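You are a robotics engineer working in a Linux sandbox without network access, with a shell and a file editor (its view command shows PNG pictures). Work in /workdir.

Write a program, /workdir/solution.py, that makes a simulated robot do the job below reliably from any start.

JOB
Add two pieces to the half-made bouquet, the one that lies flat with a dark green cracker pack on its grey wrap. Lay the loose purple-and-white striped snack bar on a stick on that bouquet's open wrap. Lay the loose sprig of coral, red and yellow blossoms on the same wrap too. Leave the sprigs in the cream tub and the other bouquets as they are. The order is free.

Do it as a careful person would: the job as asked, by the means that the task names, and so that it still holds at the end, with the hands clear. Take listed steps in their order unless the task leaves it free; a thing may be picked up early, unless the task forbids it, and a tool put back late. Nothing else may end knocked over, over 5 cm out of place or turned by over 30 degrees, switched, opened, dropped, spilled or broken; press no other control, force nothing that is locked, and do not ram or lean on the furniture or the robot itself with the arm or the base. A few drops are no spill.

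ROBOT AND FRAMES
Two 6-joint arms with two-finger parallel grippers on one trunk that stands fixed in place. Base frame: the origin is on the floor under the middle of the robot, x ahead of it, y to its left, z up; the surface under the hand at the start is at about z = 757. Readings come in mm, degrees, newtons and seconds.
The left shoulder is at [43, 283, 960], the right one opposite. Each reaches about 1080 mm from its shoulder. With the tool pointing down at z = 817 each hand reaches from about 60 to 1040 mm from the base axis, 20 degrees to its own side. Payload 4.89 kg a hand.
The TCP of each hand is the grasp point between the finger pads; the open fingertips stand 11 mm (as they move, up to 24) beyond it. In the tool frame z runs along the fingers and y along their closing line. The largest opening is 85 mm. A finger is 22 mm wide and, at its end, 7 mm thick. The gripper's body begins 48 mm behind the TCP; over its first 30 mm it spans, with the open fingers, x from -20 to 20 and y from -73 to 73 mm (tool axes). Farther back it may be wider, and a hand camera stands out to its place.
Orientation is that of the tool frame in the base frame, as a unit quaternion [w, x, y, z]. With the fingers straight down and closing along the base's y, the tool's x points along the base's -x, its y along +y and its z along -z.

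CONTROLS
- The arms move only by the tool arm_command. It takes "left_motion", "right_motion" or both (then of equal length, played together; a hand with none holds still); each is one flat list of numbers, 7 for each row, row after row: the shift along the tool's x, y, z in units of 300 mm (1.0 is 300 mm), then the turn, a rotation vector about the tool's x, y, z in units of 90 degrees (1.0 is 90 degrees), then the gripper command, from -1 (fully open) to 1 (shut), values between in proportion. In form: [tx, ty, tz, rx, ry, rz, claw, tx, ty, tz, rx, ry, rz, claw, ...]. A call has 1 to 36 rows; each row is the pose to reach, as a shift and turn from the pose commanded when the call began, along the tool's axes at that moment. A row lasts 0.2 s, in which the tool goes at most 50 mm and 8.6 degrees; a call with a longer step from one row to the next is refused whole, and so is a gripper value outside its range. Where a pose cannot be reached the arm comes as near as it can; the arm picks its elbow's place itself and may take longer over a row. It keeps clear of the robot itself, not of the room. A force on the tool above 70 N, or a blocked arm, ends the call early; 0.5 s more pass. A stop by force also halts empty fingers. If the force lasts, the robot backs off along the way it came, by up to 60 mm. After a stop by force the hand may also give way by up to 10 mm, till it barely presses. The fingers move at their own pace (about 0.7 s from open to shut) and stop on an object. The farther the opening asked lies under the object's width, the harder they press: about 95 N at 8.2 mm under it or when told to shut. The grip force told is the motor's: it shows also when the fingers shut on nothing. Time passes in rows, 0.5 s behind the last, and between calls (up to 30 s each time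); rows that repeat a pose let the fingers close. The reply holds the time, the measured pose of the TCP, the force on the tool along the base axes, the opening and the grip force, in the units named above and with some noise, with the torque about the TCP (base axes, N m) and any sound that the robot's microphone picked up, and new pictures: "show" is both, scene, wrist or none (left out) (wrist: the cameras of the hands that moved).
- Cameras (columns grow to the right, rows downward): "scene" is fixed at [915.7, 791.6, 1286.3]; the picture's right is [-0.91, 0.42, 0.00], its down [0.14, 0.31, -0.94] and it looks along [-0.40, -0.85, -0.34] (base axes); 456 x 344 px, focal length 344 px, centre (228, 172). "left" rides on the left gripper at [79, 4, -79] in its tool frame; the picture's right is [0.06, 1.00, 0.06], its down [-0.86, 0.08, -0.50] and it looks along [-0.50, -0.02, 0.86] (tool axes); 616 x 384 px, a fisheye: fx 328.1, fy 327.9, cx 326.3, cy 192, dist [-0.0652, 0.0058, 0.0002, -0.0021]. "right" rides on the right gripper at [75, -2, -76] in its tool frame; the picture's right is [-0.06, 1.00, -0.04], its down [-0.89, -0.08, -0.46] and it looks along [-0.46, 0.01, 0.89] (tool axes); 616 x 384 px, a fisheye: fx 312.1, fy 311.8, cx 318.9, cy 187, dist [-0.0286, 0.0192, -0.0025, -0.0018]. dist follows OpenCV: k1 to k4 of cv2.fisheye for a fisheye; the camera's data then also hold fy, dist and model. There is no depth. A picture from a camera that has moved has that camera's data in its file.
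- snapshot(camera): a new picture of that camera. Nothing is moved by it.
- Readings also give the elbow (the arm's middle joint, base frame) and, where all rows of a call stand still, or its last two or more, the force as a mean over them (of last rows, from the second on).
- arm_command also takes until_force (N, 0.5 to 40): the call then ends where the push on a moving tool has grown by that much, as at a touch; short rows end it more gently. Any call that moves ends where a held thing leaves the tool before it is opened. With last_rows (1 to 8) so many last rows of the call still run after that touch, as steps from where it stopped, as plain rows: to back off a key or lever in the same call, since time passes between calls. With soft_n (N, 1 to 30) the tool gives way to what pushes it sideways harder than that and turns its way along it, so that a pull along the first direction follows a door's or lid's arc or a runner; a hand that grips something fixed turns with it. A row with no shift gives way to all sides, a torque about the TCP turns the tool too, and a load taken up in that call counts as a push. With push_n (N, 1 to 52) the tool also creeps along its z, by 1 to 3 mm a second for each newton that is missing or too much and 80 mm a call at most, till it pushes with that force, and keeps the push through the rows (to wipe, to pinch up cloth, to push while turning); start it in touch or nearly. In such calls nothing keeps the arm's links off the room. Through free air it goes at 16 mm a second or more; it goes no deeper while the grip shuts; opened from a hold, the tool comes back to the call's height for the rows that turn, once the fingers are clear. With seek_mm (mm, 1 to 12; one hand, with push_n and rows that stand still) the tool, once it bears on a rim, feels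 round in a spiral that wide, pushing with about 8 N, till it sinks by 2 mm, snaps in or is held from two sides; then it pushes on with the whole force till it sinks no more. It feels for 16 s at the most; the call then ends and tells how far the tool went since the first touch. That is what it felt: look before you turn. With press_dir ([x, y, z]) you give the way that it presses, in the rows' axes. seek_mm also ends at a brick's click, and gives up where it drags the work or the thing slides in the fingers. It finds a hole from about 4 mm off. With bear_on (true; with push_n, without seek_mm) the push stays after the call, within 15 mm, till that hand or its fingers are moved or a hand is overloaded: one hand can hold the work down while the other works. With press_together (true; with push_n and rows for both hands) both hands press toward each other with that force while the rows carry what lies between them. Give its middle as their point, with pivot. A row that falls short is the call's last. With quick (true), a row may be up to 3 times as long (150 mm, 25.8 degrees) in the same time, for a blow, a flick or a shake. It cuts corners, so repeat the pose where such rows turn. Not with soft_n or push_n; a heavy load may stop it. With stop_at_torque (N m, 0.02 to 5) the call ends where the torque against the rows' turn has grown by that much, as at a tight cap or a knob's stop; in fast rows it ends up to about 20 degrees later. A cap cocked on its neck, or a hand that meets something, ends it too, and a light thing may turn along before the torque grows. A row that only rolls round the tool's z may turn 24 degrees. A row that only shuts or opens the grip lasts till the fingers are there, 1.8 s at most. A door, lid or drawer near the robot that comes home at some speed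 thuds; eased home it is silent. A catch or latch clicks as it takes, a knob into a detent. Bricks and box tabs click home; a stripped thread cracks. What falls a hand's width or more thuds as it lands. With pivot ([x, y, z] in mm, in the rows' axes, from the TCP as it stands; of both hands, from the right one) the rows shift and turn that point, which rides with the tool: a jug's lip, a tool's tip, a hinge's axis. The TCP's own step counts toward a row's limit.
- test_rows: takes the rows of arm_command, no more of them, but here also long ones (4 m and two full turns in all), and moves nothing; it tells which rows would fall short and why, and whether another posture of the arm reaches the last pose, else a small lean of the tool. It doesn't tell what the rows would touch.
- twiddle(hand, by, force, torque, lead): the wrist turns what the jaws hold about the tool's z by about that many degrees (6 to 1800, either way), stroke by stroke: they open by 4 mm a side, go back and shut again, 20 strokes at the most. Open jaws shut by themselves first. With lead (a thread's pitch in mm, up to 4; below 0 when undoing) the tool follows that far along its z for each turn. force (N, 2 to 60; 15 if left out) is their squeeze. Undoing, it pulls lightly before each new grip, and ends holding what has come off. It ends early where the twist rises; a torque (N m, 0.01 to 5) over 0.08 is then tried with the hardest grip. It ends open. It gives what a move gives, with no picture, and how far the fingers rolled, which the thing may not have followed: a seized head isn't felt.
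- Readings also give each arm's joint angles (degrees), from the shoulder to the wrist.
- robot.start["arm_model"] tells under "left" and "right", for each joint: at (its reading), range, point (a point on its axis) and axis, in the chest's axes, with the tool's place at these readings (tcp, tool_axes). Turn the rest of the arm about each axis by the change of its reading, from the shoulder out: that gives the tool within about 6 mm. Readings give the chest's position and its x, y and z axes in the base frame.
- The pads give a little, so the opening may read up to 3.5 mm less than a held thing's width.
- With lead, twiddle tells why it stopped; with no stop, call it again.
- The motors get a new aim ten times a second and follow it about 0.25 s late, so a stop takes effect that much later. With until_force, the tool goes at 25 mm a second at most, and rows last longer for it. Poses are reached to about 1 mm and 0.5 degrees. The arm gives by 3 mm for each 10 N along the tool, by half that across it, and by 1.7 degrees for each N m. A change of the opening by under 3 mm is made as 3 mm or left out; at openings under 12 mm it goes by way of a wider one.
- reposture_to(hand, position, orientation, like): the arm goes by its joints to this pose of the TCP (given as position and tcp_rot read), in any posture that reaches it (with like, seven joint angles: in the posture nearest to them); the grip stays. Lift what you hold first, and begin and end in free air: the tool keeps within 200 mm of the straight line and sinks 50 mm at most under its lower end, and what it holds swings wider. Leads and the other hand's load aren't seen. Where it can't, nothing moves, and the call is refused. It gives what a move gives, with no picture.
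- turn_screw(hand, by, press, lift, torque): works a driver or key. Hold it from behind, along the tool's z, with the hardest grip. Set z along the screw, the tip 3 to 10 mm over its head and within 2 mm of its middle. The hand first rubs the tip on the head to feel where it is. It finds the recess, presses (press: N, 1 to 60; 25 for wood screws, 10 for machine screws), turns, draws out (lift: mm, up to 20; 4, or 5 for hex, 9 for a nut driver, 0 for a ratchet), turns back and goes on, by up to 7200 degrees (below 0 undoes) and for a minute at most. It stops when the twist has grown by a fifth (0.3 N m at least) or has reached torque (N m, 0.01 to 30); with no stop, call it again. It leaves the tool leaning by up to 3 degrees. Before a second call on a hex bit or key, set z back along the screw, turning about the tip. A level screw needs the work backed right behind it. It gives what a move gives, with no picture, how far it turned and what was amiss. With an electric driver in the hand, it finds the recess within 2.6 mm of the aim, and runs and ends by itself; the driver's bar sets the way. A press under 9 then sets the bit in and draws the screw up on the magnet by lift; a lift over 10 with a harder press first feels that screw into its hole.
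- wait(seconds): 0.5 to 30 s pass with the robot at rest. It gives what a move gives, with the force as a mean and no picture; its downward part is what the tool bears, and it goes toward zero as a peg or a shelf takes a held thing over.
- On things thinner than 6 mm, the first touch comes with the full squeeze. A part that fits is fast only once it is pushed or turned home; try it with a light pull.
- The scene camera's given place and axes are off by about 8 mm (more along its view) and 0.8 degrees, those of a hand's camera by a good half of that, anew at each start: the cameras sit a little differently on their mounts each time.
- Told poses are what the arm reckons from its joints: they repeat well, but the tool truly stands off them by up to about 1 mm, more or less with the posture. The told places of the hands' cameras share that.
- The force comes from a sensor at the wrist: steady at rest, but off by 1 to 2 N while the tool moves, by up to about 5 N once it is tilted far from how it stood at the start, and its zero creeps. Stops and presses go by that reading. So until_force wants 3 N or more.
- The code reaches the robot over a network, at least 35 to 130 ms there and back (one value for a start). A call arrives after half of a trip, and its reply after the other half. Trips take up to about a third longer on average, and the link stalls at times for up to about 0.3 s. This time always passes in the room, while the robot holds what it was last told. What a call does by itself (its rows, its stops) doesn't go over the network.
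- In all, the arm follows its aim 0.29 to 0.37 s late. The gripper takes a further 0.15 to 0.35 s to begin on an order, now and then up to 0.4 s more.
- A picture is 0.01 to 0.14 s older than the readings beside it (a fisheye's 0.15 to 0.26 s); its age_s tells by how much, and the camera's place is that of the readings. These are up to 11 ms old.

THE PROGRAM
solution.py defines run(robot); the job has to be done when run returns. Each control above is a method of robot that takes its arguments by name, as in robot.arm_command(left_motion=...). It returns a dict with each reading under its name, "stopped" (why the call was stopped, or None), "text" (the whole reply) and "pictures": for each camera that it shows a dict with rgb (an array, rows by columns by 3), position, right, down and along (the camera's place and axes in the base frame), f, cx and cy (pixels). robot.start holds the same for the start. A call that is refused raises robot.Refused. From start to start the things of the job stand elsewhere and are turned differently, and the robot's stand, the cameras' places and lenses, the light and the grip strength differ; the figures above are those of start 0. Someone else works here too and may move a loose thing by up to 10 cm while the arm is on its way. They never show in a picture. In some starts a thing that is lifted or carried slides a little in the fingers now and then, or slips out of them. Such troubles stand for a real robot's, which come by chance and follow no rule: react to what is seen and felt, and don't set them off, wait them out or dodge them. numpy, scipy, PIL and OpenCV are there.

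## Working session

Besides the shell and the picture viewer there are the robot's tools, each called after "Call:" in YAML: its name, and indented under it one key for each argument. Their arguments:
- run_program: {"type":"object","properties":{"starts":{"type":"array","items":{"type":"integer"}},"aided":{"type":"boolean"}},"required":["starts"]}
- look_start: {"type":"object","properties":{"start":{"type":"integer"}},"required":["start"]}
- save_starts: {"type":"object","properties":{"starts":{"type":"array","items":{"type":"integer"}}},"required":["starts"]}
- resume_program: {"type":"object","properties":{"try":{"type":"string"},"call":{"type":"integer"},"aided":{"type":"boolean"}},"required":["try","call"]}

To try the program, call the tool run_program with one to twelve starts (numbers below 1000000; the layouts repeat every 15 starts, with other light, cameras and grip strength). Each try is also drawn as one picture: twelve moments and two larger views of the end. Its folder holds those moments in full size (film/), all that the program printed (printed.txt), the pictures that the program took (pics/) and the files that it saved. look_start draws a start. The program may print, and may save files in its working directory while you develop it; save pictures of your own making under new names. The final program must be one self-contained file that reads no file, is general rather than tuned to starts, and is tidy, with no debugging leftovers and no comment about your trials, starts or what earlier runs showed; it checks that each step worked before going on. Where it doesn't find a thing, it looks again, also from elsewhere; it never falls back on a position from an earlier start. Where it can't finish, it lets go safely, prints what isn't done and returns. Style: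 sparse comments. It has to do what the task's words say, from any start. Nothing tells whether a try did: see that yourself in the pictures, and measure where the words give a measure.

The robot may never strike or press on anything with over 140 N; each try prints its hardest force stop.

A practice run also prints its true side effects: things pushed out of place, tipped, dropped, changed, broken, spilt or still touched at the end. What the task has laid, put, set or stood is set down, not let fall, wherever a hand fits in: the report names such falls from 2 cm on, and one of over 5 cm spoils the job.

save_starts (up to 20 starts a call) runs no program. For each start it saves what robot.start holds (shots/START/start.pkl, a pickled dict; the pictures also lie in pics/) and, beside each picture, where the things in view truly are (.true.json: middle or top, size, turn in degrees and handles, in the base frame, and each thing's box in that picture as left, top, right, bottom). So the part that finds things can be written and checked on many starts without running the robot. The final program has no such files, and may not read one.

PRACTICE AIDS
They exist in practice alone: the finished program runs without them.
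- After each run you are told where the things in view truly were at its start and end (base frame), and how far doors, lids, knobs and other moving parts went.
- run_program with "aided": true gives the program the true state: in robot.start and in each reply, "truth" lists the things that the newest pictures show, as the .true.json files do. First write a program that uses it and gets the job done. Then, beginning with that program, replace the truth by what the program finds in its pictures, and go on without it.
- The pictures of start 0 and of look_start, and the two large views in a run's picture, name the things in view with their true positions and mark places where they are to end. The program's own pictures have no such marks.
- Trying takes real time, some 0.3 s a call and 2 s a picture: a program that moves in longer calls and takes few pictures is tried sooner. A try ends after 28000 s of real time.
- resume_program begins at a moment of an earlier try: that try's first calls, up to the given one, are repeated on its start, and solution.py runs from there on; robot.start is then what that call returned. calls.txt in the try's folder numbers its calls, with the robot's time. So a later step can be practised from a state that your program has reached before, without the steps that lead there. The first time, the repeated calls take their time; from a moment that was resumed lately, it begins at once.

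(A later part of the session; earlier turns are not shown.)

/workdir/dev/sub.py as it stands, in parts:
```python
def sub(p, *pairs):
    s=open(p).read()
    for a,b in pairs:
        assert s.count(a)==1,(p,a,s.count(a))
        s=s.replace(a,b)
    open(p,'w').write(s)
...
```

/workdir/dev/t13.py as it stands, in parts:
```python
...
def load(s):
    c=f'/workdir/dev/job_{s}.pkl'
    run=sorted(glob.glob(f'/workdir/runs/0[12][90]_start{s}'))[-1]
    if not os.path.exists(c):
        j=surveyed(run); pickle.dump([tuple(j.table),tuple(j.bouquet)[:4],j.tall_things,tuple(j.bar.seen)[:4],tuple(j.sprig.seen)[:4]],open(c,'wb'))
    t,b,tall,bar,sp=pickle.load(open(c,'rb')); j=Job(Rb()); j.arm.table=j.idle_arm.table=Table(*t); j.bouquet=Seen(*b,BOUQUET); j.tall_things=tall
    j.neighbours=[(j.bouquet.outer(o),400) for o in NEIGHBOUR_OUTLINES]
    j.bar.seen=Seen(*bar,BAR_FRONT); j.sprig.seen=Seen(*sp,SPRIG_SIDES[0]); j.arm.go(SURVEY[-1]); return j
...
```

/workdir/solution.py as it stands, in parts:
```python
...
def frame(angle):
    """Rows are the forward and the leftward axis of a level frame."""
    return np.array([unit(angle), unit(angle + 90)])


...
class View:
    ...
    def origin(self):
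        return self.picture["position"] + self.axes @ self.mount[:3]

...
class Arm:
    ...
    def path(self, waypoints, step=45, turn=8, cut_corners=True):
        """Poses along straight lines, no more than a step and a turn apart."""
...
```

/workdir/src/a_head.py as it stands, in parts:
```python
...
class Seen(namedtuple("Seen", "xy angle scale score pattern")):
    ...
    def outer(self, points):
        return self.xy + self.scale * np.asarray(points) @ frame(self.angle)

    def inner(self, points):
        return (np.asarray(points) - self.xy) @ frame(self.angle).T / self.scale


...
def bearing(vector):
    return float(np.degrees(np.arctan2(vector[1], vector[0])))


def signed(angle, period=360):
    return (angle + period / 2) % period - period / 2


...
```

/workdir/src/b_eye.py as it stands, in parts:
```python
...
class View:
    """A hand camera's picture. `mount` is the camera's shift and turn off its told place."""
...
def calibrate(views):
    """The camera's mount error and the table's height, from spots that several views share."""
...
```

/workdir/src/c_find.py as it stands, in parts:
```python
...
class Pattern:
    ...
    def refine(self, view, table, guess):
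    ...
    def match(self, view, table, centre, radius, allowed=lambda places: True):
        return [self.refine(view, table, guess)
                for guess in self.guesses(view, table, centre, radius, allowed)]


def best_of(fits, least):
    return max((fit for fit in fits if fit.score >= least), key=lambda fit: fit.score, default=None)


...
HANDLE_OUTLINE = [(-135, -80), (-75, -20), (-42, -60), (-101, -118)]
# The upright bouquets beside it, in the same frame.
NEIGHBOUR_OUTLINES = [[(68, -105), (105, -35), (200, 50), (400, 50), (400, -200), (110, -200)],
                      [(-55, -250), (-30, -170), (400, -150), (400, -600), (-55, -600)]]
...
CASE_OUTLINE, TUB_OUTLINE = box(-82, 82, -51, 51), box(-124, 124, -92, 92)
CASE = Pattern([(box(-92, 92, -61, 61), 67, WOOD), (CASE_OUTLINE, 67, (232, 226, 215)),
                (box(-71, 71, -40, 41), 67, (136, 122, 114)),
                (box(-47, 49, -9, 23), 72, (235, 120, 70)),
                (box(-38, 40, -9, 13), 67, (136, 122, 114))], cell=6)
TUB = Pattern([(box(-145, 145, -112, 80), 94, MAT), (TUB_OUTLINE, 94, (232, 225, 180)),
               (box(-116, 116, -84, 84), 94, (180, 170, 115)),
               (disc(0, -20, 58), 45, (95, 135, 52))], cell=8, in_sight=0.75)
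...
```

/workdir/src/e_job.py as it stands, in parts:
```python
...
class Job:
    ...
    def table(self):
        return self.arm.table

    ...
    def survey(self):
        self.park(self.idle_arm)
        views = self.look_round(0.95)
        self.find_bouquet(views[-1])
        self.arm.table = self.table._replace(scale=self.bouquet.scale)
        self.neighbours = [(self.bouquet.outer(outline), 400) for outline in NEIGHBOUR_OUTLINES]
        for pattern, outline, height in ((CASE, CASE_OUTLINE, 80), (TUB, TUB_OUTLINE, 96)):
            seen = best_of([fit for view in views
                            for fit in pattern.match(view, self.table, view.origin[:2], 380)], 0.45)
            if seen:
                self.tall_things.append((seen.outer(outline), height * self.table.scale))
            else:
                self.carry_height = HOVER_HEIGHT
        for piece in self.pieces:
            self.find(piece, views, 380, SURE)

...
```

```bash
cd /workdir && cat dev/hook.py dev/sub.py dev/replay.py dev/t13.py dev/t14.py dev/mos.py; ls runs | tail -40; ls dev
```

```text
import pickle as _pk, sys as _sys
_n = [0]; _T = {}
def _fmt(r):
    if isinstance(r, Seen): return '(%d %d a%d s%.2f)' % (*r.xy, signed(r.angle), r.score) + ('B' if r.pattern is BAR_BACK else '')
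    if isinstance(r, Grasp): return '(h%d l%d %s)' % (r.pose.heading % 360, r.pose.lean, 'nat' if r.head_first else 'rev')
    return '%.1f' % r if isinstance(r, float) else str(r)[:1]
_look = Arm.look
def _saving(self):
    z = self.table.z if self.table else 730; v = _look(self); _n[0] += 1
    for st in (self.robot.start, self.state)[_n[0] > 1:]:
        for x in st.get('truth') or []: _T[x['name']] = x
    f = _sys._getframe(1); tag = f.f_code.co_name
    if tag == 'look_from': tag = f.f_back.f_code.co_name.strip('<>')
    _pk.dump(dict(pic=v.picture, position=self.measured()[0], axes=v.axes, gap=self.gap, truth=dict(_T), z0=z), open(f'v{_n[0]:02d}_{tag}.pkl', 'wb'))
    return v
Arm.look = _saving
def _wrap(name, extra):
    f = getattr(Job, name)
    def g(self, *a, **k):
        r = f(self, *a, **k); print(extra(self, r, *a), end='\n' if name in ('attempt', 'survey') else ' '); return r
    setattr(Job, name, g)
_why = lambda j, r: '' if r else '[t%d %s %s]' % (j.arm.state['clock'], np.int32(j.arm.pose), (j.arm.state['stopped'] or '')[30:60])
_wrap('survey', lambda j, r: 'z%.1f S%.2f bq%s tall%d' % (j.table.z, j.table.scale, _fmt(j.bouquet), len(j.tall_things)))
_wrap('find', lambda j, r, p, *a: p.name[-3:] + _fmt(r))
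_wrap('follow_bouquet', lambda j, r, *a: 'bq' + (_fmt(j.bouquet) if r else 'NONE'))
_wrap('aim', lambda j, r, *a: 'aim' + _fmt(r) + _why(j, r))
_wrap('touch_down', lambda j, r, *a: 'touch' + _fmt(r and float(r - j.table.z)))
_wrap('grip', lambda j, r, *a: 'grip%s %.0fmm %.0fN' % (_why(j, r), j.arm.gap, j.arm.state['right_finger_force']))
_wrap('bring', lambda j, r, *a: 'bring%s z%d' % (_why(j, r), j.arm.pose.z - j.table.z))
_wrap('change_hands', lambda j, r: '<%s z%.1f>' % (j.arm.side, j.table.z))
_wrap('attempt', lambda j, r, p: '=> ' + (str(np.int32(j.bouquet.inner(p.seen.xy))) if p.seen else '-'))

_feel = Arm.feel_down
def _feeling(self, *a, **k):
    r = _feel(self, *a, **k); f = _sys._getframe(1)
    if f.f_code.co_name == 'set_down': print('down%s%.0f' % (str(r)[0], self.pose.z - f.f_locals['self'].table.z), end=' ')
    return r
Arm.feel_down = _feeling
def sub(p, *pairs):
    s=open(p).read()
    for a,b in pairs:
        assert s.count(a)==1,(p,a,s.count(a))
        s=s.replace(a,b)
    open(p,'w').write(s)
def between(p,a,b,new):
    s=open(p).read(); i=s.index(a); j=s.index(b,i) if b else len(s)
    open(p,'w').write(s[:i]+new+s[j:])
import os; os.environ['OMP_NUM_THREADS']='1'
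import glob,pickle,sys,time
for f in sorted(glob.glob('/workdir/src/*.py')): exec(open(f).read())
class Rb:
    Refused=KeyError
    def __init__(s): s.start=pickle.load(open('/workdir/shots/2/start.pkl','rb')); s.s=dict(s.start,stopped=None)
    def arm_command(s,until_force=None,**k):
        (n,m),=k.items();h=n[:-7];m=np.reshape(m,(-1,7));R=Rotation.from_quat(np.roll(s.s[h+'_tcp_rot'],-1))
        d=np.diff(np.vstack([np.zeros(7),m]),axis=0);rr=Rotation.from_rotvec(np.vstack([np.zeros(3),m[:,3:6]*90]),degrees=True)
        assert np.linalg.norm(d[:,:3],axis=1).max()*300<50 and np.degrees((rr[:-1].inv()*rr[1:]).magnitude()).max()<8.6 and len(m)<=36
        s.s=dict(s.s,stopped=None);P=s.s[h+'_position']+R.apply(m[:,:3]*300);s.s[h+'_position']=P[-1];s.s[h+'_tcp_rot']=np.roll((R*rr[-1]).as_quat(),1)
        g=(1-m[-1,6])*42.5;s.s[h+'_finger_gap']=g+11*(g<35);s.s[h+'_finger_force']=50*(g<35)
        return s.s
    def wait(s,seconds): return s.s
    def test_rows(s,**k): return {'text':'every row is in reach'}
def surveyed(run):
    D=[pickle.load(open(f,'rb')) for f in sorted(glob.glob(run+'/v*.pkl'))]; it=iter(D)
    Arm.look=lambda s:(lambda d:View(d['pic'],d['position'],d['axes'],d['gap'],s.mount,d['z0']))(next(it))
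    j=Job(Rb()); j.survey(); j.D=D; return j
exec(open('/workdir/dev/replay.py').read())
import copy
def load(s):
    c=f'/workdir/dev/job_{s}.pkl'
    run=sorted(glob.glob(f'/workdir/runs/0[12][90]_start{s}'))[-1]
    if not os.path.exists(c):
        j=surveyed(run); pickle.dump([tuple(j.table),tuple(j.bouquet)[:4],j.tall_things,tuple(j.bar.seen)[:4],tuple(j.sprig.seen)[:4]],open(c,'wb'))
    t,b,tall,bar,sp=pickle.load(open(c,'rb')); j=Job(Rb()); j.arm.table=j.idle_arm.table=Table(*t); j.bouquet=Seen(*b,BOUQUET); j.tall_things=tall
    j.neighbours=[(j.bouquet.outer(o),400) for o in NEIGHBOUR_OUTLINES]
    j.bar.seen=Seen(*bar,BAR_FRONT); j.sprig.seen=Seen(*sp,SPRIG_SIDES[0]); j.arm.go(SURVEY[-1]); return j
go=Arm.go; last=[]
def pg(s,*w,**k):
    last[:]=s.path(w,45); return go(s,*w,**k)
Arm.go=pg
def plan(j,p):
    t=time.time(); g,r=j.choose_grasp(p); t1=time.time()-t
    if not g: return 'none'
    j.arm.go(g.pose._replace(z=g.pose.z+25));j.arm.jaws(p.width*j.table.scale-11);seen=p.seen;p.seen=None
    end=j.over_bouquet(LANE_END,0,g.pose.lean); t=time.time()
    j.carry(p,g,[r for e in LANE_ENTRIES for r in j.routes(j.over_bouquet(e,0,g.pose.lean),end)]); t2=time.time()-t
    P=j.sweep(p,g,last); H=P[:,-len(p.outline):]
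    cl=[int(-depth_in(o,H[...,:2]).max()) for o,h in j.tall_things]
    rk,sp=j.laying_pose(p,g.head_first,g.pose.lean); Q=j.sweep(p,g,[sp]); nb=min(-depth_in(o,Q[...,:2]).max() for o,h in j.neighbours)
    return '%s l%d rk%d rows%d zmax%d clr%s nb%d %.1f/%.1fs'%('nat' if g.head_first else 'rev',g.pose.lean,rk,len(last),max(q.z for q in last)-j.table.z,cl,nb,t1,t2)
if __name__=='__main__':
    for s in map(int,sys.argv[1:]):
        j=load(s); print(s,plan(j,j.bar),'|',plan(j,j.sprig),flush=True)
exec(open('/workdir/dev/replay.py').read())
P=[]
for run in ['023_start12','020_start8','019_start1','019_start4','020_start5','020_start11','019_start14','023_start1010']:
    fs=sorted(glob.glob('/workdir/runs/'+run+'/v*.pkl')); D=[pickle.load(open(f,'rb')) for f in fs]; m=np.zeros(6)
    V=[View(d['pic'],d['position'],d['axes'],d['gap'],m,d['z0']) for d in D]
    m[:],z=calibrate(V[:5]); t=D[4]['truth']['half-made bouquet']; S=t['size'][2]/338
    bq=Seen(np.array(t['centre'][:2]),t['yaw']+47,S,1,None)
    W=[]
    for v in V:
        if bq.inner(v.origin[:2])[0]>-260 and v.picture['f']==V[0].picture['f'] and all(np.linalg.norm(v.origin-w.origin)>12 for w in W): W.append(v)
    F=[]
    for v in W:
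        L=v.picture; g=cv2.createCLAHE(3,(4,4)).apply(cv2.cvtColor(L['rgb'],cv2.COLOR_RGB2GRAY))
        k,d=cv2.SIFT_create(contrastThreshold=0.015).detectAndCompute(g,cv2.erode(v.clear,np.ones((15,15),np.uint8)))
        u=cv2.fisheye.undistortPoints(np.float64([[p.pt for p in k]]),np.array([[L['f'],0,L['cx']],[0,L['fy'],L['cy']],[0,0,1]]),np.float64(L['dist']))[0]
        R=v.axes@Rotation.from_rotvec(m[3:],degrees=True).as_matrix()@v.axes.T@np.array([L['right'],L['down'],L['along']]).T
        r=np.c_[u,np.ones(len(u))]@R.T; F.append((v.origin,r/np.linalg.norm(r,axis=1,keepdims=True),d))
    for (o1,r1,d1),(o2,r2,d2) in combinations(F,2):
        if np.linalg.norm(o1-o2)<28: continue
        for a,b in cv2.BFMatcher().knnMatch(d1,d2,k=2):
            if a.distance<0.6*b.distance:
                p,q=r1[a.queryIdx],r2[a.trainIdx]; n=np.cross(p,q); s=np.linalg.norm(n)
                if s<0.12: continue
                x=np.linalg.solve(np.c_[p,-q,n/s],o2-o1)
                if abs(x[2])<0.8 and min(x[:2])>30: X=o1+x[0]*p; P.append([*bq.inner(X[:2]),(X[2]-z)/S])
P=np.array(P); np.save('/workdir/dev/cloud.npy',P); print(len(P))
print('b\\a ',*['%4d'%a for a in range(-160,221,20)])
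for b in range(160,-341,-20):
    row=[]
    for a in range(-160,221,20):
        h=np.sort(P[(abs(P[:,0]-a)<=10)&(abs(P[:,1]-b)<=10),2]); row.append('%4d'%h[-1-len(h)//25] if len(h) and h[-1-len(h)//25]>25 else '   .' if len(h) else '    ')
    print('%4d'%b,*row)
import sys,cv2,numpy as np,pickle
def mosaic(ims,cols):
    h=max(i.shape[0] for i in ims);w=max(i.shape[1] for i in ims)
    ims=[np.pad(i,((0,h-i.shape[0]),(0,w-i.shape[1]),(0,0))) for i in ims]
    while len(ims)%cols: ims.append(ims[0]*0)
    return np.vstack([np.hstack(ims[i:i+cols]) for i in range(0,len(ims),cols)])
if __name__=='__main__':
    ims=[]
    for f in sys.argv[2:]:
        im=cv2.imread(f) if f.endswith('png') else pickle.load(open(f,'rb'))['pic']['rgb'][...,::-1].copy()
        cv2.putText(im,f[-34:],(4,14),0,0.45,(0,255,255),1); ims.append(im)
    cv2.imwrite('t.png',mosaic(ims,int(sys.argv[1])))
012_start4
012_start9
013_start4
014_start0
015_start0
016_start0
016_start2
016_start4
016_start9
017_start4
017_start9
018_start0
018_start13
018_start14
018_start2
018_start5
018_start8
019_start0
019_start1
019_start14
019_start2
019_start4
019_start9
020_start10
020_start11
020_start12
020_start13
020_start3
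020_start5
020_start6
020_start7
020_start8
021_start8
022_start8
023_start1010
023_start12
023_start7
023_start8
024_start8
025_start8
aid1.py
base0.py
bq_mean.npy
cal_011_start0.npy
cal_011_start1.npy
cal_011_start2.npy
cal_011_start3.npy
cal_011_start4.npy
cal_011_start9.npy
cal_018_start0.npy
cal_018_start13.npy
cal_018_start14.npy
cal_018_start2.npy
cal_018_start5.npy
cal_018_start8.npy
cam.py
cloud.npy
data.py
ex1.py
ex10.py
ex11.py
ex12.py
ex13.py
ex2.py
ex3.py
ex4.py
ex5.py
ex6.py
ex7.py
ex8.py
ex9.py
exhead.py
exhead2.py
hook.py
job_0.pkl
job_1.pkl
job_10.pkl
job_11.pkl
job_12.pkl
job_13.pkl
job_14.pkl
job_2.pkl
job_3.pkl
job_4.pkl
job_5.pkl
job_6.pkl
job_7.pkl
job_8.pkl
job_9.pkl
kin.py
mos.py
out.pkl
replay.py
sprig_pts.npy
sub.py
t1.py
t10.py
t11.py
t12.py
t13.py
t14.py
t2.py
t3.py
t4.py
t5.py
t6.py
t7.py
t8.py
t9.py
x1.py
```

View /workdir/start0/pics/000_scene.png

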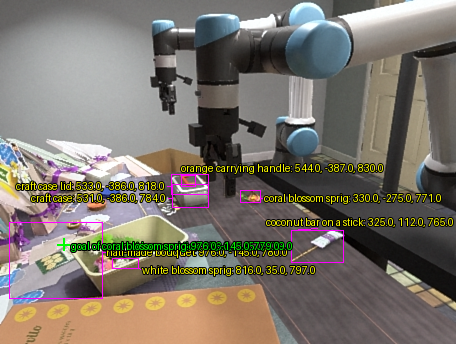

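```bash
cd /workdir && cat > dev/t15.py <<'E'
exec(open('/workdir/dev/t13.py').read().split("if __name__")[0])
for s in range(15):
    j=load(s); out=[]
    for o,h in j.tall_things:
        L=j.bouquet.inner(o); out.append('c%s a%d sz%s'%(np.int32(L.mean(0)),signed(bearing(L[1]-L[0])),np.int32([np.linalg.norm(L[1]-L[0]),np.linalg.norm(L[2]-L[1])])))
    print(s,'S%.2f'%j.table.scale,np.int32(j.bouquet.xy),int(signed(j.bouquet.angle)),out,'bar',np.int32(j.bouquet.inner(j.bar.seen.xy)),int(signed(j.bar.seen.angle-j.bouquet.angle)),'sp',np.int32(j.bouquet.inner(j.sprig.seen.xy)),int(signed(j.sprig.seen.angle-j.bouquet.angle)))
E
python3 dev/t15.py
```

```text
0 S0.98 [ 976 -146] 15 ['c[-505 -108] a-112 sz[164 102]', 'c[-115  186] a-1 sz[257 191]'] bar [-628  432] 179 sp [-671   48] 70
1 S0.86 [910 -34] 25 ['c[-559  -64] a-112 sz[168 104]', 'c[-110  187] a0 sz[255 189]'] bar [-683  194] -116 sp [-490  132] 32
2 S1.01 [1024  -15] 17 ['c[-526  -92] a-74 sz[159  99]', 'c[-113  182] a0 sz[254 188]'] bar [-458  327] -89 sp [-673  110] 101
3 S0.98 [ 999 -203] 19 ['c[-570  -69] a-76 sz[167 104]', 'c[-107  190] a-1 sz[257 190]'] bar [-344  544] 50 sp [-620  232] -82
4 S0.89 [889  10] 21 ['c[-543 -107] a-68 sz[158  98]', 'c[-111  182] a0 sz[251 186]'] bar [-509  486] 160 sp [-459  210] 61
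5 S0.90 [891  64] 26 ['c[-534 -115] a-123 sz[171 106]', 'c[-113  182] a0 sz[252 187]'] bar [-423  506] -174 sp [-567  348] 35
6 S1.01 [1007  -55] 16 ['c[-523 -104] a-116 sz[162 101]', 'c[-114  182] a0 sz[250 185]'] bar [-494  439] 117 sp [-458  190] -3
7 S0.99 [995   8] 23 ['c[-551  -90] a-58 sz[161 100]', 'c[-110  136] a-177 sz[252 187]'] bar [-500  519] -138 sp [-543  289] -155
8 S0.88 [ 899 -118] 13 ['c[-534  -86] a-155 sz[161 100]', 'c[-112  184] a0 sz[253 188]'] bar [-414  650] 18 sp [-566  451] -122
9 S1.02 [1053   68] 25 ['c[-517  -50] a-131 sz[159  99]', 'c[-110  180] a0 sz[253 187]'] bar [-451  232] -93 sp [-634  157] -34
10 S1.00 [ 973 -143] 18 ['c[-546 -122] a-97 sz[160 100]', 'c[-107  187] a-1 sz[254 188]'] bar [-608  462] 145 sp [-614  257] 5
11 S0.91 [947 -33] 20 ['c[-544 -104] a-152 sz[167 104]', 'c[-114  186] a0 sz[255 189]'] bar [-466  447] 84 sp [-655  329] -114
12 S0.89 [866  55] 23 ['c[-493 -116] a-109 sz[156  97]', 'c[-112  181] a0 sz[251 186]'] bar [-366  535] -135 sp [-565  111] 118
13 S0.96 [976 -67] 16 ['c[-551  -91] a-140 sz[162 101]', 'c[-113  185] a0 sz[255 189]'] bar [-451  363] -61 sp [-287  393] 82
14 S0.87 [ 845 -137] 12 ['c[-534 -163] a-118 sz[162 101]', 'c[-116  182] a1 sz[253 187]'] bar [-456  541] -18 sp [-620    3] 146
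```

```bash
cd /workdir && cat > dev/t16.py <<'E'
exec(open('/workdir/dev/t13.py').read().split("if __name__")[0])
for s in map(int,sys.argv[1:]):
    j=load(s); run=sorted(glob.glob(f'/workdir/runs/0[12][90]_start{s}'))[-1]
    D=[pickle.load(open(f,'rb')) for f in sorted(glob.glob(run+'/v*.pkl'))[:5]]; m=np.zeros(6)
    V=[View(d['pic'],d['position'],d['axes'],d['gap'],m,d['z0']) for d in D]; m[:],z=calibrate(V)
    g=j.bouquet._replace(xy=j.bouquet.outer((-112,184)),pattern=TUB)
    F=[TUB.refine(v,j.table,g) for v in V]
    print(s,[('%.2f'%f.score,*np.int32(j.bouquet.inner(f.xy)).tolist(),int(signed(f.angle-g.angle))) for f in F if f.score>0],flush=True)
E
(python3 dev/t16.py 0 1 2 3 4 5 6 7 & python3 dev/t16.py 8 9 10 11 12 13 14; wait)
```

```text
0 [('0.63', -114, 184, -1), ('0.65', -115, 186, 0), ('0.63', -112, 185, -1)]
8 [('0.64', -112, 182, 0), ('0.65', -112, 184, 0), ('0.63', -112, 184, 0)]
9 [('0.60', -115, 181, 0), ('0.57', -110, 180, 0)]
1 [('0.70', -110, 186, -1), ('0.68', -111, 188, -1), ('0.63', -106, 187, -1)]
10 [('0.59', -109, 185, -3), ('0.60', -110, 187, -1), ('0.63', -108, 187, -1)]
2 [('0.62', -113, 182, 0)]
11 [('0.67', -112, 183, 0), ('0.67', -114, 185, 0), ('0.66', -112, 185, 0)]
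3 [('0.57', -109, 192, -3), ('0.64', -109, 191, -1), ('0.56', -107, 190, -1)]
12 [('0.65', -112, 181, 0), ('0.58', -111, 180, 0)]
4 [('0.62', -110, 181, -1), ('0.67', -111, 182, 0), ('0.63', -110, 182, 0)]
13 [('0.62', -115, 185, 0), ('0.62', -117, 187, -1), ('0.63', -113, 185, 0)]
5 [('0.60', -111, 180, 0), ('0.66', -112, 182, 0), ('0.61', -111, 180, 0)]
14 [('0.60', -117, 181, 1), ('0.68', -116, 181, 1), ('0.57', -115, 181, 2)]
6 [('0.65', -115, 181, 0), ('0.59', -118, 182, -2), ('0.60', -113, 182, 0)]
7 [('0.62', -113, 180, 1), ('0.59', -110, 181, 0)]
```

```bash
cd /workdir && python3 - <<'E'
import sys; sys.path.insert(0,'dev')
from sub import *
sub('src/e_job.py',("""        for pattern, outline, height in ((CASE, CASE_OUTLINE, 80), (TUB, TUB_OUTLINE, 96)):
            seen = best_of([fit for view in views
                            for fit in pattern.match(view, self.table, view.origin[:2], 380)], 0.45)
""","""        cases = [fit for view in views for fit in CASE.match(view, self.table, view.origin[:2], 380)]
        beside = self.bouquet._replace(xy=self.bouquet.outer(TUB_BESIDE))
        tubs = [TUB.refine(view, self.table, beside) for view in views]
        for fits, outline, height in ((cases, CASE_OUTLINE, 80), (tubs, TUB_OUTLINE, 96)):
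            seen = best_of(fits, 0.45)
"""))
sub('src/c_find.py',("""# The upright bouquets beside it, in the same frame.
""","""# The tub and the upright bouquets beside it, in the same frame.
TUB_BESIDE = (-112, 184)
"""))
E
rm dev/job_7.pkl; python3 dev/t13.py 7 2 9; cat src/*.py dev/hook.py > solution.py
```

```text
7 rev l30 rk0 rows21 zmax69 clr[41, 47] nb25 0.1/0.6s | nat l30 rk2 rows31 zmax69 clr[91, 55] nb36 0.0/0.6s
2 rev l30 rk2 rows27 zmax127 clr[31, 27] nb31 0.1/0.6s | nat l36 rk0 rows18 zmax69 clr[49, 57] nb40 0.1/0.6s
9 rev l48 rk7 rows28 zmax127 clr[13, -5] nb45 0.0/0.6s | rev l48 rk9 rows24 zmax69 clr[49, 41] nb58 0.1/0.6s
```

Call:
run_program:
  starts: [7,8,12,2,9]
  aided: true

```text
start 7: the program ran to its end; ended at 179 s after 116 calls; force stops 0; side effects: none; picture: runs/026_start7/film.png
truly, at the start (base frame, mm): coconut bar on a stick middle [356.0, 330.0, 758.0], turned 155.0 degrees; half-made bouquet middle [996.0, 8.0, 773.0], turned -24.0 degrees; coral blossom sprig middle [382.0, 54.0, 765.0], turned 37.0 degrees; orange carrying handle middle [540.0, -288.0, 821.0], turned to -0.0 degrees (shut 0.0, open 95.0); craft case lid middle [534.0, -297.0, 810.0], turned to -0.0 degrees (shut 0.0, open 112.0); craft case middle [533.0, -298.0, 777.0], turned -35.0 degrees; beige film offcut middle [658.0, -222.0, 751.0], its own corners [[648.0, -209.0, 751.0], [654.0, -239.0, 751.0], [668.0, -236.0, 751.0], [661.0, -206.0, 751.0]], 100% lying open; orange clasp middle [502.0, -342.0, 794.0], turned to -0.0 degrees (shut 0.0, open 80.0); card trimming middle [686.0, -182.0, 753.0], turned 36.0 degrees; pink film offcut middle [664.0, -255.0, 751.0], its own corners [[657.0, -248.0, 751.0], [661.0, -265.0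, 751.0], [671.0, -262.0, 751.0], [668.0, -245.0, 751.0]], 100% lying open; card trimming middle [697.0, -206.0, 753.0], turned -47.0 degrees; green film offcut middle [699.0, -213.0, 751.0], its own corners [[679.0, -195.0, 752.0], [692.0, -238.0, 751.0], [719.0, -231.0, 753.0], [705.0, -187.0, 751.0]], 100% lying open; card trimming middle [690.0, -236.0, 753.0], turned 0.0 degrees; cream film offcut middle [666.0, -295.0, 751.0], its own corners [[656.0, -281.0, 751.0], [667.0, -312.0, 751.0], [676.0, -309.0, 751.0], [664.0, -278.0, 751.0]], 100% lying open; card trimming middle [683.0, -283.0, 753.0], turned -11.0 degrees; card trimming middle [705.0, -272.0, 755.0], turned 4.0 degrees
truly, at the end (base frame, mm): coconut bar on a stick middle [1025.0, 54.0, 772.0], turned 123.0 degrees; half-made bouquet middle [994.0, 11.0, 774.0], turned -24.0 degrees; coral blossom sprig middle [1002.0, -33.0, 779.0], turned -168.0 degrees; lobed leaf sprig middle [837.0, 78.0, 812.0], turned -3.0 degrees; pink play banknote middle [832.0, -106.0, 751.0], its own corners [[748.0, -120.0, 751.0], [784.0, -177.0, 751.0], [917.0, -93.0, 751.0], [881.0, -35.0, 751.0]], 100% lying open; jasmine sprig middle [868.0, 105.0, 812.0], turned 23.0 degrees; short skewer middle [895.0, 7.0, 752.0], turned -138.0 degrees; cream flower tub middle [821.0, 129.0, 797.0], turned -66.0 degrees; long foliage bunch middle [832.0, 102.0, 772.0], turned -67.0 degrees; short skewer middle [926.0, -9.0, 752.0], turned -159.0 degrees; card trimming middle [686.0, -182.0, 753.0], turned 36.0 degrees; lilac blossom sprig middle [859.0, 154.0, 804.0], turned -55.0 degrees; white blossom sprig middle [812.0, 161.0, 790.0], turned 57.0 degrees; card trimming middle [697.0, -206.0, 753.0], turned -47.0 degrees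; green film offcut middle [699.0, -213.0, 751.0], its own corners [[679.0, -195.0, 752.0], [692.0, -238.0, 751.0], [719.0, -231.0, 753.0], [705.0, -187.0, 751.0]], 100% lying open; card trimming middle [667.0, -196.0, 752.0], turned 71.0 degrees
truly, parts that move: orange carrying handle turns from 0 (shut) to 95 (open) degrees: -0 at the start, -0 to -0 on the way, -0 at the end; craft case lid turns from 0 (shut) to 112 (open) degrees: -0 at the start, -0 to -0 on the way, -0 at the end; orange clasp turns from 0 (shut) to 80 (open) degrees: -0 at the start, -0 to -0 on the way, -0 at the end
bar(331 279 a-115 s1.05) rig(385 53 a-131 s0.92) z750.8 S0.99 bq(995 8 a23 s0.78) tall2
bar(332 279 a-114 s1.02) aim(h77 l30 rev) touch8.9 touch-0.1 bar(332 278 a-112 s0.80) grip[t61 [332 278 774  77  30] ] 40mm 1N => [-501  519]
bar(324 283 a-109 s1.00) aim(h70 l30 rev) touch8.6 touch-0.1 bar(326 280 a-109 s0.85) grip 39mm 82N bq(993 9 a22 s0.79) bring z68 downF41 downF20 bar(985 15 a-148 s0.84) bq(995 7 a25 s0.74) => [-6 11]
rig(385 52 a-130 s0.94) aim(h229 l30 nat) touch0.1 rig(385 51 a-129 s0.90) grip 25mm 78N bq(994 8 a22 s0.78) bring z68 downF40 downF16 bar(979 24 a-148 s0.78) rig(1001 -33 a24 s0.87) bq(993 10 a25 s0.71) => [-11 -43]

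start 8: the program ran to its end; ended at 280 s after 203 calls; force stops 0; side effects: sprig coral is still touched; picture: runs/026_start8/film.png
truly, at the start (base frame, mm): coconut bar on a stick middle [369.0, 329.0, 671.0], turned -59.0 degrees; half-made bouquet middle [901.0, -117.0, 684.0], turned -34.0 degrees; coral blossom sprig middle [325.0, 153.0, 677.0], turned 60.0 degrees; sealed wafer carton middle [840.0, 355.0, 729.0], turned -114.0 degrees; pink play banknote middle [739.0, -192.0, 665.0], its own corners [[662.0, -190.0, 664.0], [685.0, -246.0, 664.0], [816.0, -193.0, 664.0], [793.0, -137.0, 664.0]], 100% lying open; lobed leaf sprig middle [773.0, -31.0, 721.0], turned -19.0 degrees; torn carton flap middle [759.0, 272.0, 665.0], turned -96.0 degrees; card trimming middle [597.0, -235.0, 666.0], turned 25.0 degrees; card trimming middle [603.0, -257.0, 666.0], turned -57.0 degrees; green film offcut middle [606.0, -263.0, 664.0], its own corners [[593.0, -243.0, 665.0], [594.0, -284.0, 664.0], [619.0, -284.0, 664.0], [618.0, -242.0, 664.0]], 100% lying open; card trimming middle [579.0, -244.0, 666.0], turned 61.0 degrees; card trimming middle [590.0, -269.0, 666.0], turned -26.0 degrees; card trimming middle [593.0, -286.0, 667.0], turned 10.0 degrees; beige film offcut middle [566.0, -266.0, 664.0], its own corners [[559.0, -253.0, 664.0], [560.0, -280.0, 664.0], [573.0, -280.0, 664.0], [572.0, -252.0, 664.0]], 100% lying open; card trimming middle [600.0, -317.0, 667.0], turned -7.0 degrees; piece of cardboard middle [788.0, 194.0, 665.0], turned -96.0 degrees
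truly, at the end (base frame, mm): coconut bar on a stick middle [935.0, -83.0, 683.0], turned 116.0 degrees; half-made bouquet middle [901.0, -117.0, 685.0], turned -34.0 degrees; coral blossom sprig middle [-34.0, -93.0, 810.0], turned 103.0 degrees; lobed leaf sprig middle [773.0, -31.0, 721.0], turned -19.0 degrees; jasmine sprig middle [804.0, -12.0, 719.0], turned 12.0 degrees; lilac blossom sprig middle [804.0, 33.0, 712.0], turned -66.0 degrees; cream flower tub middle [767.0, 18.0, 706.0], turned -77.0 degrees; white blossom sprig middle [763.0, 47.0, 699.0], turned 47.0 degrees; long foliage bunch middle [772.0, -8.0, 683.0], turned -77.0 degrees; coconut bar bouquet middle [1066.0, -126.0, 815.0], turned -92.0 degrees; short skewer middle [812.0, -102.0, 665.0], turned -149.0 degrees; jasmine wafer bouquet middle [993.0, -271.0, 799.0], turned -117.0 degrees; short foliage bunch middle [792.0, 53.0, 679.0], turned -77.0 degrees; short skewer middle [837.0, -121.0, 665.0], turned -170.0 degrees; pink play banknote middle [739.0, -192.0, 665.0], its own corners [[662.0, -190.0, 664.0], [685.0, -246.0, 664.0], [816.0, -193.0, 664.0], [793.0, -137.0, 664.0]], 100% lying open; fanned money bouquet middle [1142.0, -130.0, 858.0], turned -96.0 degrees
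truly, parts that move: orange carrying handle turns from 0 (shut) to 95 (open) degrees: -0 at the start, -0 to -0 on the way, -0 at the end; craft case lid turns from 0 (shut) to 112 (open) degrees: -0 at the start, -0 to -0 on the way, -0 at the end; orange clasp turns from 0 (shut) to 80 (open) degrees: -0 at the start, -0 to -0 on the way, -0 at the end
bar(411 353 a31 s1.00) rig(322 151 a-108 s0.92) z664.5 S0.88 bq(899 -117 a13 s0.70) tall2
aimN[t21 [ 800  -60 1019   39   29] ] <left z664.7> bar(412 355 a31 s1.03) aim(h211 l30 rev) touch7.6 touch-0.5 bar(413 355 a30 s0.98) grip 35mm 0N downT-0 bar(448 29 a30 s1.01) <right z664.5> => [-460  283]
bar(447 30 a31 s1.02) aim(h211 l30 rev) touch7.9 touch-0.2 bar(448 30 a29 s0.98) grip 35mm 87N bq(899 -116 a13 s0.74) bring z68 downF40 downF19 bar(890 -104 a-156 s0.79) bq(899 -118 a14 s0.73) => [-6 17]
rig(322 152 a-107 s0.93) aim(h252 l30 nat) touch-0.2 rig(322 153 a-107 s0.91) grip 23mm 87N bring[t197 [391  62 705 195  29]  the held thing left the tool;] z40 => -
rigN rigN rigN rigN rigN rigN rigN rigN rigN rigN rigN rigN rigN rigN rigN rigN rigN rigN Not done: the blossom sprig was not seen on the bouquet's wrap.

start 12: the program ran to its end; ended at 168 s after 115 calls; force stops 0; side effects: none; picture: runs/026_start12/film.png
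truly, at the start (base frame, mm): coconut bar on a stick middle [393.0, 409.0, 686.0], turned 157.0 degrees; half-made bouquet middle [867.0, 55.0, 700.0], turned -24.0 degrees; coral blossom sprig middle [365.0, -52.0, 692.0], turned -49.0 degrees; bamboo skewer middle [690.0, -226.0, 681.0], turned -97.0 degrees; orange ribbon spool middle [801.0, -232.0, 687.0], turned 65.0 degrees; sealed wafer carton middle [665.0, 512.0, 747.0], turned -83.0 degrees; blue tape dispenser middle [770.0, -336.0, 689.0], turned -86.0 degrees; dark grey film offcut middle [610.0, -268.0, 684.0], its own corners [[604.0, -275.0, 695.0], [595.0, -275.0, 680.0], [615.0, -281.0, 681.0], [624.0, -272.0, 690.0]], 67% lying open; torn carton flap middle [654.0, 409.0, 681.0], turned -73.0 degrees; card trimming middle [603.0, -197.0, 683.0], turned 3.0 degrees; card trimming middle [603.0, -199.0, 682.0], turned -70.0 degrees; grey film offcut middle [604.0, -204.0, 680.0], its own corners [[585.0, -182.0, 680.0], [596.0, -231.0, 681.0], [623.0, -226.0, 679.0], [612.0, -176.0, 679.0]], 100% lying open; greeting topper on a stick middle [798.0, -139.0, 681.0], turned -20.0 degrees; orange carrying handle middle [513.0, -217.0, 741.0], turned to -0.0 degrees (shut 0.0, open 95.0); card trimming middle [592.0, -228.0, 682.0], turned 62.0 degrees; card trimming middle [583.0, -207.0, 682.0], turned -11.0 degrees
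truly, at the end (base frame, mm): coconut bar on a stick middle [899.0, 89.0, 700.0], turned 117.0 degrees; half-made bouquet middle [865.0, 57.0, 700.0], turned -24.0 degrees; coral blossom sprig middle [880.0, 4.0, 703.0], turned -146.0 degrees; jasmine wafer bouquet middle [985.0, -82.0, 815.0], turned -107.0 degrees; cream wafer bouquet middle [1062.0, -101.0, 822.0], turned -83.0 degrees; coconut bar bouquet middle [1033.0, 76.0, 832.0], turned -82.0 degrees; tall cracker bouquet middle [1029.0, -233.0, 819.0], turned -99.0 degrees; lobed leaf sprig middle [724.0, 118.0, 736.0], turned -5.0 degrees; clear tape roll middle [871.0, -116.0, 685.0], turned 94.0 degrees; greeting topper on a stick middle [798.0, -139.0, 681.0], turned -20.0 degrees; pink play banknote middle [719.0, -48.0, 680.0], its own corners [[642.0, -60.0, 680.0], [675.0, -111.0, 680.0], [795.0, -35.0, 680.0], [763.0, 16.0, 680.0]], 100% lying open; jasmine sprig middle [752.0, 142.0, 735.0], turned 22.0 degrees; spare owl topper middle [889.0, -48.0, 680.0], turned 16.0 degrees; short skewer middle [802.0, 42.0, 681.0], turned -160.0 degrees; short skewer middle [776.0, 55.0, 681.0], turned -139.0 degrees; orange ribbon spool middle [801.0, -232.0, 687.0], turned 65.0 degrees
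truly, parts that move: orange carrying handle turns from 0 (shut) to 95 (open) degrees: -0 at the start, -0 to -0 on the way, -0 at the end; craft case lid turns from 0 (shut) to 112 (open) degrees: -0 at the start, -0 to -0 on the way, -0 at the end; orange clasp turns from 0 (shut) to 80 (open) degrees: -0 at the start, -0 to -0 on the way, -0 at the end
bar(373 363 a-112 s1.03) rig(362 -55 a141 s0.92) z680.4 S0.90 bq(866 55 a23 s0.81) tall2
bar(373 362 a-111 s1.03) aim(h68 l30 rev) touch12.6 touch-0.4 barN grip[t57 [373 362 679  68  30] ] 60mm 0N => -
bar(383 418 a-113 s1.02) bar(384 417 a-113 s0.99) aim(h78 l30 rev) touch7.8 touch-0.3 bar(387 416 a-110 s0.81) grip 38mm 82N bq(866 55 a22 s0.74) bring z69 downF41 downF17 bar(857 63 a-153 s0.72) bq(866 54 a24 s0.76) => [-4 13]
rig(363 -54 a142 s0.94) aim(h142 l30 nat) touch-0.5 rig(363 -54 a143 s0.89) grip 29mm 81N bq(866 55 a23 s0.79) bring z68 downF40 downF15 bar(855 66 a-152 s0.71) rig(876 6 a46 s0.90) bq(865 56 a23 s0.69) => [-10 -55]

start 2: the program ran to its end; ended at 173 s after 115 calls; force stops 0; side effects: none; picture: runs/026_start2/film.png
truly, at the start (base frame, mm): coconut bar on a stick middle [468.0, 219.0, 779.0], turned -162.0 degrees; half-made bouquet middle [1024.0, -15.0, 795.0], turned -30.0 degrees; coral blossom sprig middle [343.0, -107.0, 786.0], turned -73.0 degrees; orange carrying handle middle [554.0, -257.0, 843.0], turned to -0.0 degrees (shut 0.0, open 95.0); craft case lid middle [545.0, -263.0, 831.0], turned to -0.0 degrees (shut 0.0, open 112.0); orange clasp middle [498.0, -293.0, 815.0], turned to -0.0 degrees (shut 0.0, open 80.0); craft case middle [543.0, -264.0, 798.0], turned -57.0 degrees; pink film offcut middle [656.0, -244.0, 771.0], its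 own corners [[649.0, -235.0, 771.0], [651.0, -253.0, 771.0], [663.0, -252.0, 771.0], [661.0, -234.0, 771.0]], 100% lying open; card trimming middle [670.0, -248.0, 774.0], turned -25.0 degrees; cream film offcut middle [655.0, -283.0, 771.0], its own corners [[649.0, -267.0, 771.0], [652.0, -301.0, 771.0], [661.0, -300.0, 771.0], [659.0, -266.0, 771.0]], 100% lying open; beige film offcut middle [653.0, -210.0, 771.0], its own corners [[645.0, -195.0, 771.0], [648.0, -226.0, 771.0], [662.0, -225.0, 771.0], [659.0, -193.0, 771.0]], 100% lying open; card trimming middle [672.0, -274.0, 774.0], turned -17.0 degrees; card trimming middle [666.0, -298.0, 774.0], turned 77.0 degrees; card trimming middle [685.0, -226.0, 774.0], turned -10.0 degrees; card trimming middle [696.0, -266.0, 775.0], turned -3.0 degrees; card trimming middle [680.0, -300.0, 774.0], turned 55.0 degrees
truly, at the end (base frame, mm): coconut bar on a stick middle [1052.0, 25.0, 793.0], turned 119.0 degrees; half-made bouquet middle [1021.0, -12.0, 795.0], turned -30.0 degrees; coral blossom sprig middle [1034.0, -69.0, 799.0], turned -154.0 degrees; lobed leaf sprig middle [872.0, 74.0, 835.0], turned -15.0 degrees; pink play banknote middle [845.0, -112.0, 772.0], its own corners [[757.0, -116.0, 771.0], [787.0, -178.0, 771.0], [932.0, -108.0, 771.0], [902.0, -46.0, 771.0]], 100% lying open; jasmine sprig middle [906.0, 98.0, 834.0], turned 16.0 degrees; short skewer middle [921.0, -4.0, 773.0], turned -145.0 degrees; cream flower tub middle [861.0, 129.0, 819.0], turned -73.0 degrees; card trimming middle [687.0, -172.0, 774.0], turned 29.0 degrees; long foliage bunch middle [869.0, 99.0, 793.0], turned -73.0 degrees; short skewer middle [950.0, -22.0, 773.0], turned -166.0 degrees; card trimming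 middle [695.0, -197.0, 774.0], turned -54.0 degrees; card trimming middle [666.0, -184.0, 773.0], turned 65.0 degrees; green film offcut middle [698.0, -205.0, 772.0], its own corners [[681.0, -184.0, 773.0], [687.0, -229.0, 771.0], [715.0, -227.0, 772.0], [710.0, -180.0, 771.0]], 100% lying open; card trimming middle [681.0, -211.0, 773.0], turned -24.0 degrees; white blossom sprig middle [855.0, 162.0, 811.0], turned 50.0 degrees
truly, parts that move: orange carrying handle turns from 0 (shut) to 95 (open) degrees: -0 at the start, -0 to -0 on the way, -0 at the end; craft case lid turns from 0 (shut) to 112 (open) degrees: -0 at the start, -0 to -0 on the way, -0 at the end; orange clasp turns from 0 (shut) to 80 (open) degrees: -0 at the start, -0 to -0 on the way, -0 at the end
bar(484 165 a-72 s1.06) rig(340 -108 a118 s0.94) z771.2 S1.01 bq(1023 -15 a17 s0.82) tall2
bar(485 164 a-71 s1.05) aim(h108 l30 rev) touch0.2 touch0.2 barN grip[t59 [485 165 770 107  30] ] 60mm 0N => -
bar(420 204 a-83 s1.02) bar(420 203 a-82 s1.03) aim(h97 l30 rev) touch9.6 touch0.2 bar(423 204 a-81 s0.94) grip 40mm 45N bq(1023 -15 a16 s0.78) bring z68 downF40 downF20 bar(1005 -4 a-153 s0.80) bq(1022 -15 a17 s0.77) => [-12  16]
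rig(340 -109 a118 s0.92) aim(h118 l36 nat) touch0.4 rig(340 -109 a119 s0.85) grip 30mm 44N bq(1023 -14 a15 s0.77) bring z69 downF40 downF17 bar(1003 -1 a-153 s0.77) rig(1030 -65 a38 s0.86) bq(1021 -13 a17 s0.70) => [ -6 -51]

start 9: the program ran to its end; ended at 137 s after 96 calls; force stops 0; side effects: none; picture: runs/026_start9/film.png
truly, at the start (base frame, mm): coconut bar on a stick middle [515.0, 134.0, 778.0], turned -158.0 degrees; half-made bouquet middle [1050.0, 67.0, 793.0], turned -22.0 degrees; coral blossom sprig middle [400.0, -62.0, 784.0], turned 159.0 degrees; orange carrying handle middle [610.0, -214.0, 842.0], turned to -0.0 degrees (shut 0.0, open 95.0); craft case lid middle [600.0, -211.0, 830.0], turned to -0.0 degrees (shut 0.0, open 112.0); orange clasp middle [545.0, -195.0, 814.0], turned to -0.0 degrees (shut 0.0, open 80.0); craft case middle [598.0, -210.0, 796.0], turned -106.0 degrees; torn carton flap middle [772.0, 472.0, 771.0], turned -87.0 degrees; cream film offcut middle [724.0, -251.0, 770.0], its own corners [[715.0, -235.0, 770.0], [723.0, -269.0, 770.0], [732.0, -267.0, 770.0], [724.0, -233.0, 770.0]], 100% lying open; pink film offcut middle [719.0, -211.0, 770.0], its own corners [[711.0, -204.0, 770.0], [716.0, -221.0, 770.0], [727.0, -219.0, 770.0], [723.0, -201.0, 770.0]], 100% lying open; card trimming middle [737.0, -264.0, 772.0], turned 85.0 degrees; beige film offcut middle [712.0, -178.0, 770.0], its own corners [[701.0, -165.0, 770.0], [709.0, -195.0, 770.0], [722.0, -192.0, 770.0], [715.0, -161.0, 770.0]], 100% lying open; card trimming middle [739.0, -239.0, 772.0], turned -9.0 degrees; card trimming middle [734.0, -214.0, 772.0], turned -16.0 degrees; piece of cardboard middle [850.0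, 388.0, 771.0], turned -84.0 degrees; card trimming middle [750.0, -263.0, 772.0], turned 63.0 degrees
truly, at the end (base frame, mm): coconut bar on a stick middle [1058.0, 101.0, 803.0], turned 123.0 degrees; half-made bouquet middle [1052.0, 66.0, 793.0], turned -22.0 degrees; coral blossom sprig middle [1032.0, 23.0, 805.0], turned 22.0 degrees; card trimming middle [739.0, -136.0, 772.0], turned 37.0 degrees; pink play banknote middle [887.0, -54.0, 770.0], its own corners [[801.0, -71.0, 770.0], [840.0, -128.0, 770.0], [973.0, -37.0, 770.0], [934.0, 20.0, 770.0]], 100% lying open; card trimming middle [751.0, -160.0, 772.0], turned -45.0 degrees; card trimming middle [721.0, -151.0, 772.0], turned 73.0 degrees; green film offcut middle [754.0, -167.0, 770.0], its own corners [[733.0, -150.0, 771.0], [748.0, -193.0, 770.0], [775.0, -185.0, 771.0], [760.0, -140.0, 770.0]], 100% lying open; card trimming middle [739.0, -176.0, 772.0], turned -14.0 degrees; lobed leaf sprig middle [879.0, 134.0, 827.0], turned 9.0 degrees; card trimming middle [745.0, -191.0, 773.0], turned 1.0 degrees; beige film offcut middle [712.0, -178.0, 770.0], its own corners [[701.0, -165.0, 770.0], [709.0, -195.0, 770.0], [722.0, -192.0, 770.0], [715.0, -161.0, 770.0]], 100% lying open; orange carrying handle middle [610.0, -214.0, 842.0], turned to -0.0 degrees (shut 0.0, open 95.0); card trimming middle [734.0, -214.0, 772.0], turned -16.0 degrees; card trimming middle [761.0, -228.0, 774.0], turned 5.0 degrees; pink film offcut middle [719.0, -211.0, 770.0], its own corners [[711.0, -204.0, 770.0], [716.0, -221.0, 770.0], [727.0, -219.0, 770.0], [723.0, -201.0, 770.0]], 100% lying open
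truly, parts that move: orange carrying handle turns from 0 (shut) to 95 (open) degrees: -0 at the start, -0 to -0 on the way, -0 at the end; craft case lid turns from 0 (shut) to 112 (open) degrees: -0 at the start, -0 to -0 on the way, -0 at the end; orange clasp turns from 0 (shut) to 80 (open) degrees: -0 at the start, -0 to -0 on the way, -0 at the end
bar(535 80 a-68 s1.01) rig(399 -65 a-8 s0.93) z770.1 S1.02 bq(1052 69 a25 s0.79) tall2
bar(534 81 a-68 s1.03) aim(h111 l48 rev) touch8.2 touch0.2 bar(535 82 a-66 s0.93) grip 40mm 58N bq(1050 69 a24 s0.78) bring z69 downF40 downF22 bar(1015 66 a-141 s0.89) bq(1052 66 a26 s0.77) => [-32  16]
rig(400 -64 a-9 s0.91) aim(h170 l42 rev) touch0.2 rig(401 -63 a-8 s0.87) grip 28mm 64N bq(1051 68 a23 s0.78) bring z68 downF41 downT23 bar(1013 68 a-141 s0.79) rig(1036 20 a-146 s0.85) bq(1053 65 a27 s0.75) => [-35 -31]
```

View /workdir/runs/026_start8/film.png

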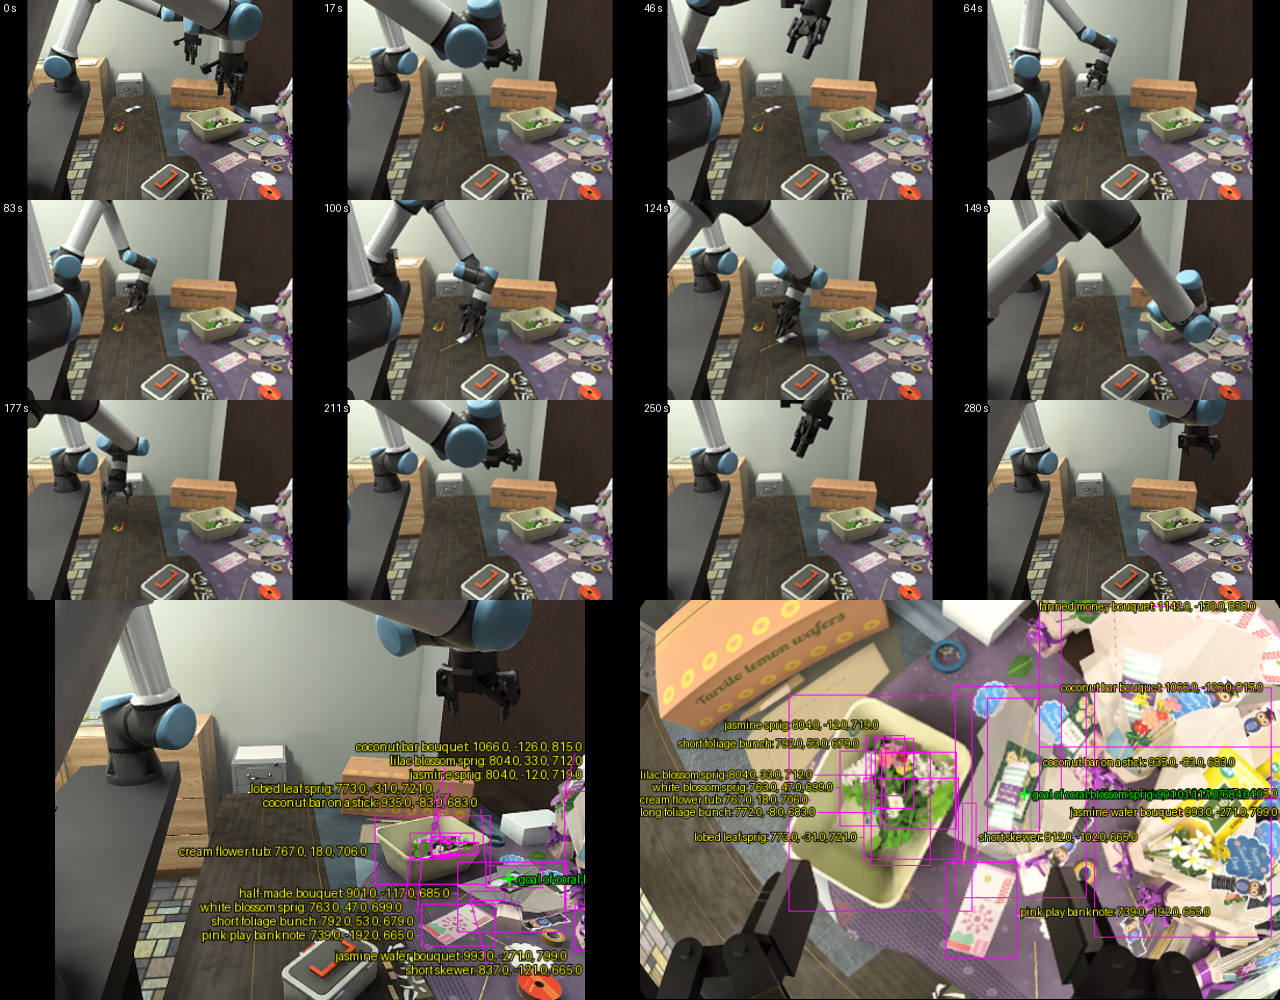

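```bash
cd /workdir && ls runs/026_start8 | head -80 | tr '\n' ' '; grep -n "" runs/026_start8/calls.txt | sed -n 112,135p | cut -c1-330
```

```text
calls.txt film film.png pics printed.txt solution.py v01_look_round.pkl v02_look_round.pkl v03_look_round.pkl v04_look_round.pkl v05_look_round.pkl v06_look_round.pkl v07_look_round.pkl v08_look_round.pkl v09_look_round.pkl v10_look_round.pkl v11_aim.pkl v12_grip.pkl v13_search.pkl v14_aim.pkl v15_grip.pkl v16_bring.pkl v17_inspect.pkl v18_aim.pkl v19_grip.pkl v20_search.pkl v21_genexpr.pkl v22_genexpr.pkl v23_genexpr.pkl v24_genexpr.pkl v25_genexpr.pkl v26_search.pkl v27_genexpr.pkl v28_genexpr.pkl v29_genexpr.pkl v30_genexpr.pkl v31_genexpr.pkl v32_search.pkl v33_genexpr.pkl v34_genexpr.pkl v35_genexpr.pkl v36_genexpr.pkl v37_genexpr.pkl 112:112 166.2 s arm_command
113:113 167.8 s arm_command
114:114 167.8 s test_rows
115:115 168.9 s arm_command
116:116 170.0 s wait
117:117 170.1 s snapshot
118:118 170.8 s test_rows
119:119 177.3 s arm_command
120:120 178.4 s wait
121:121 178.5 s snapshot
122:122 179.0 s test_rows
123:123 180.1 s arm_command
124:124 181.0 s arm_command
125:125 185.1 s arm_command
126:126 189.5 s arm_command
127:127 190.4 s arm_command
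128:128 191.5 s wait
129:129 191.6 s snapshot
130:130 193.9 s arm_command
131:131 195.0 s arm_command
132:132 195.7 s test_rows
133:133 197.8 s arm_command
134:134 199.9 s arm_command
135:135 201.2 s arm_command
```

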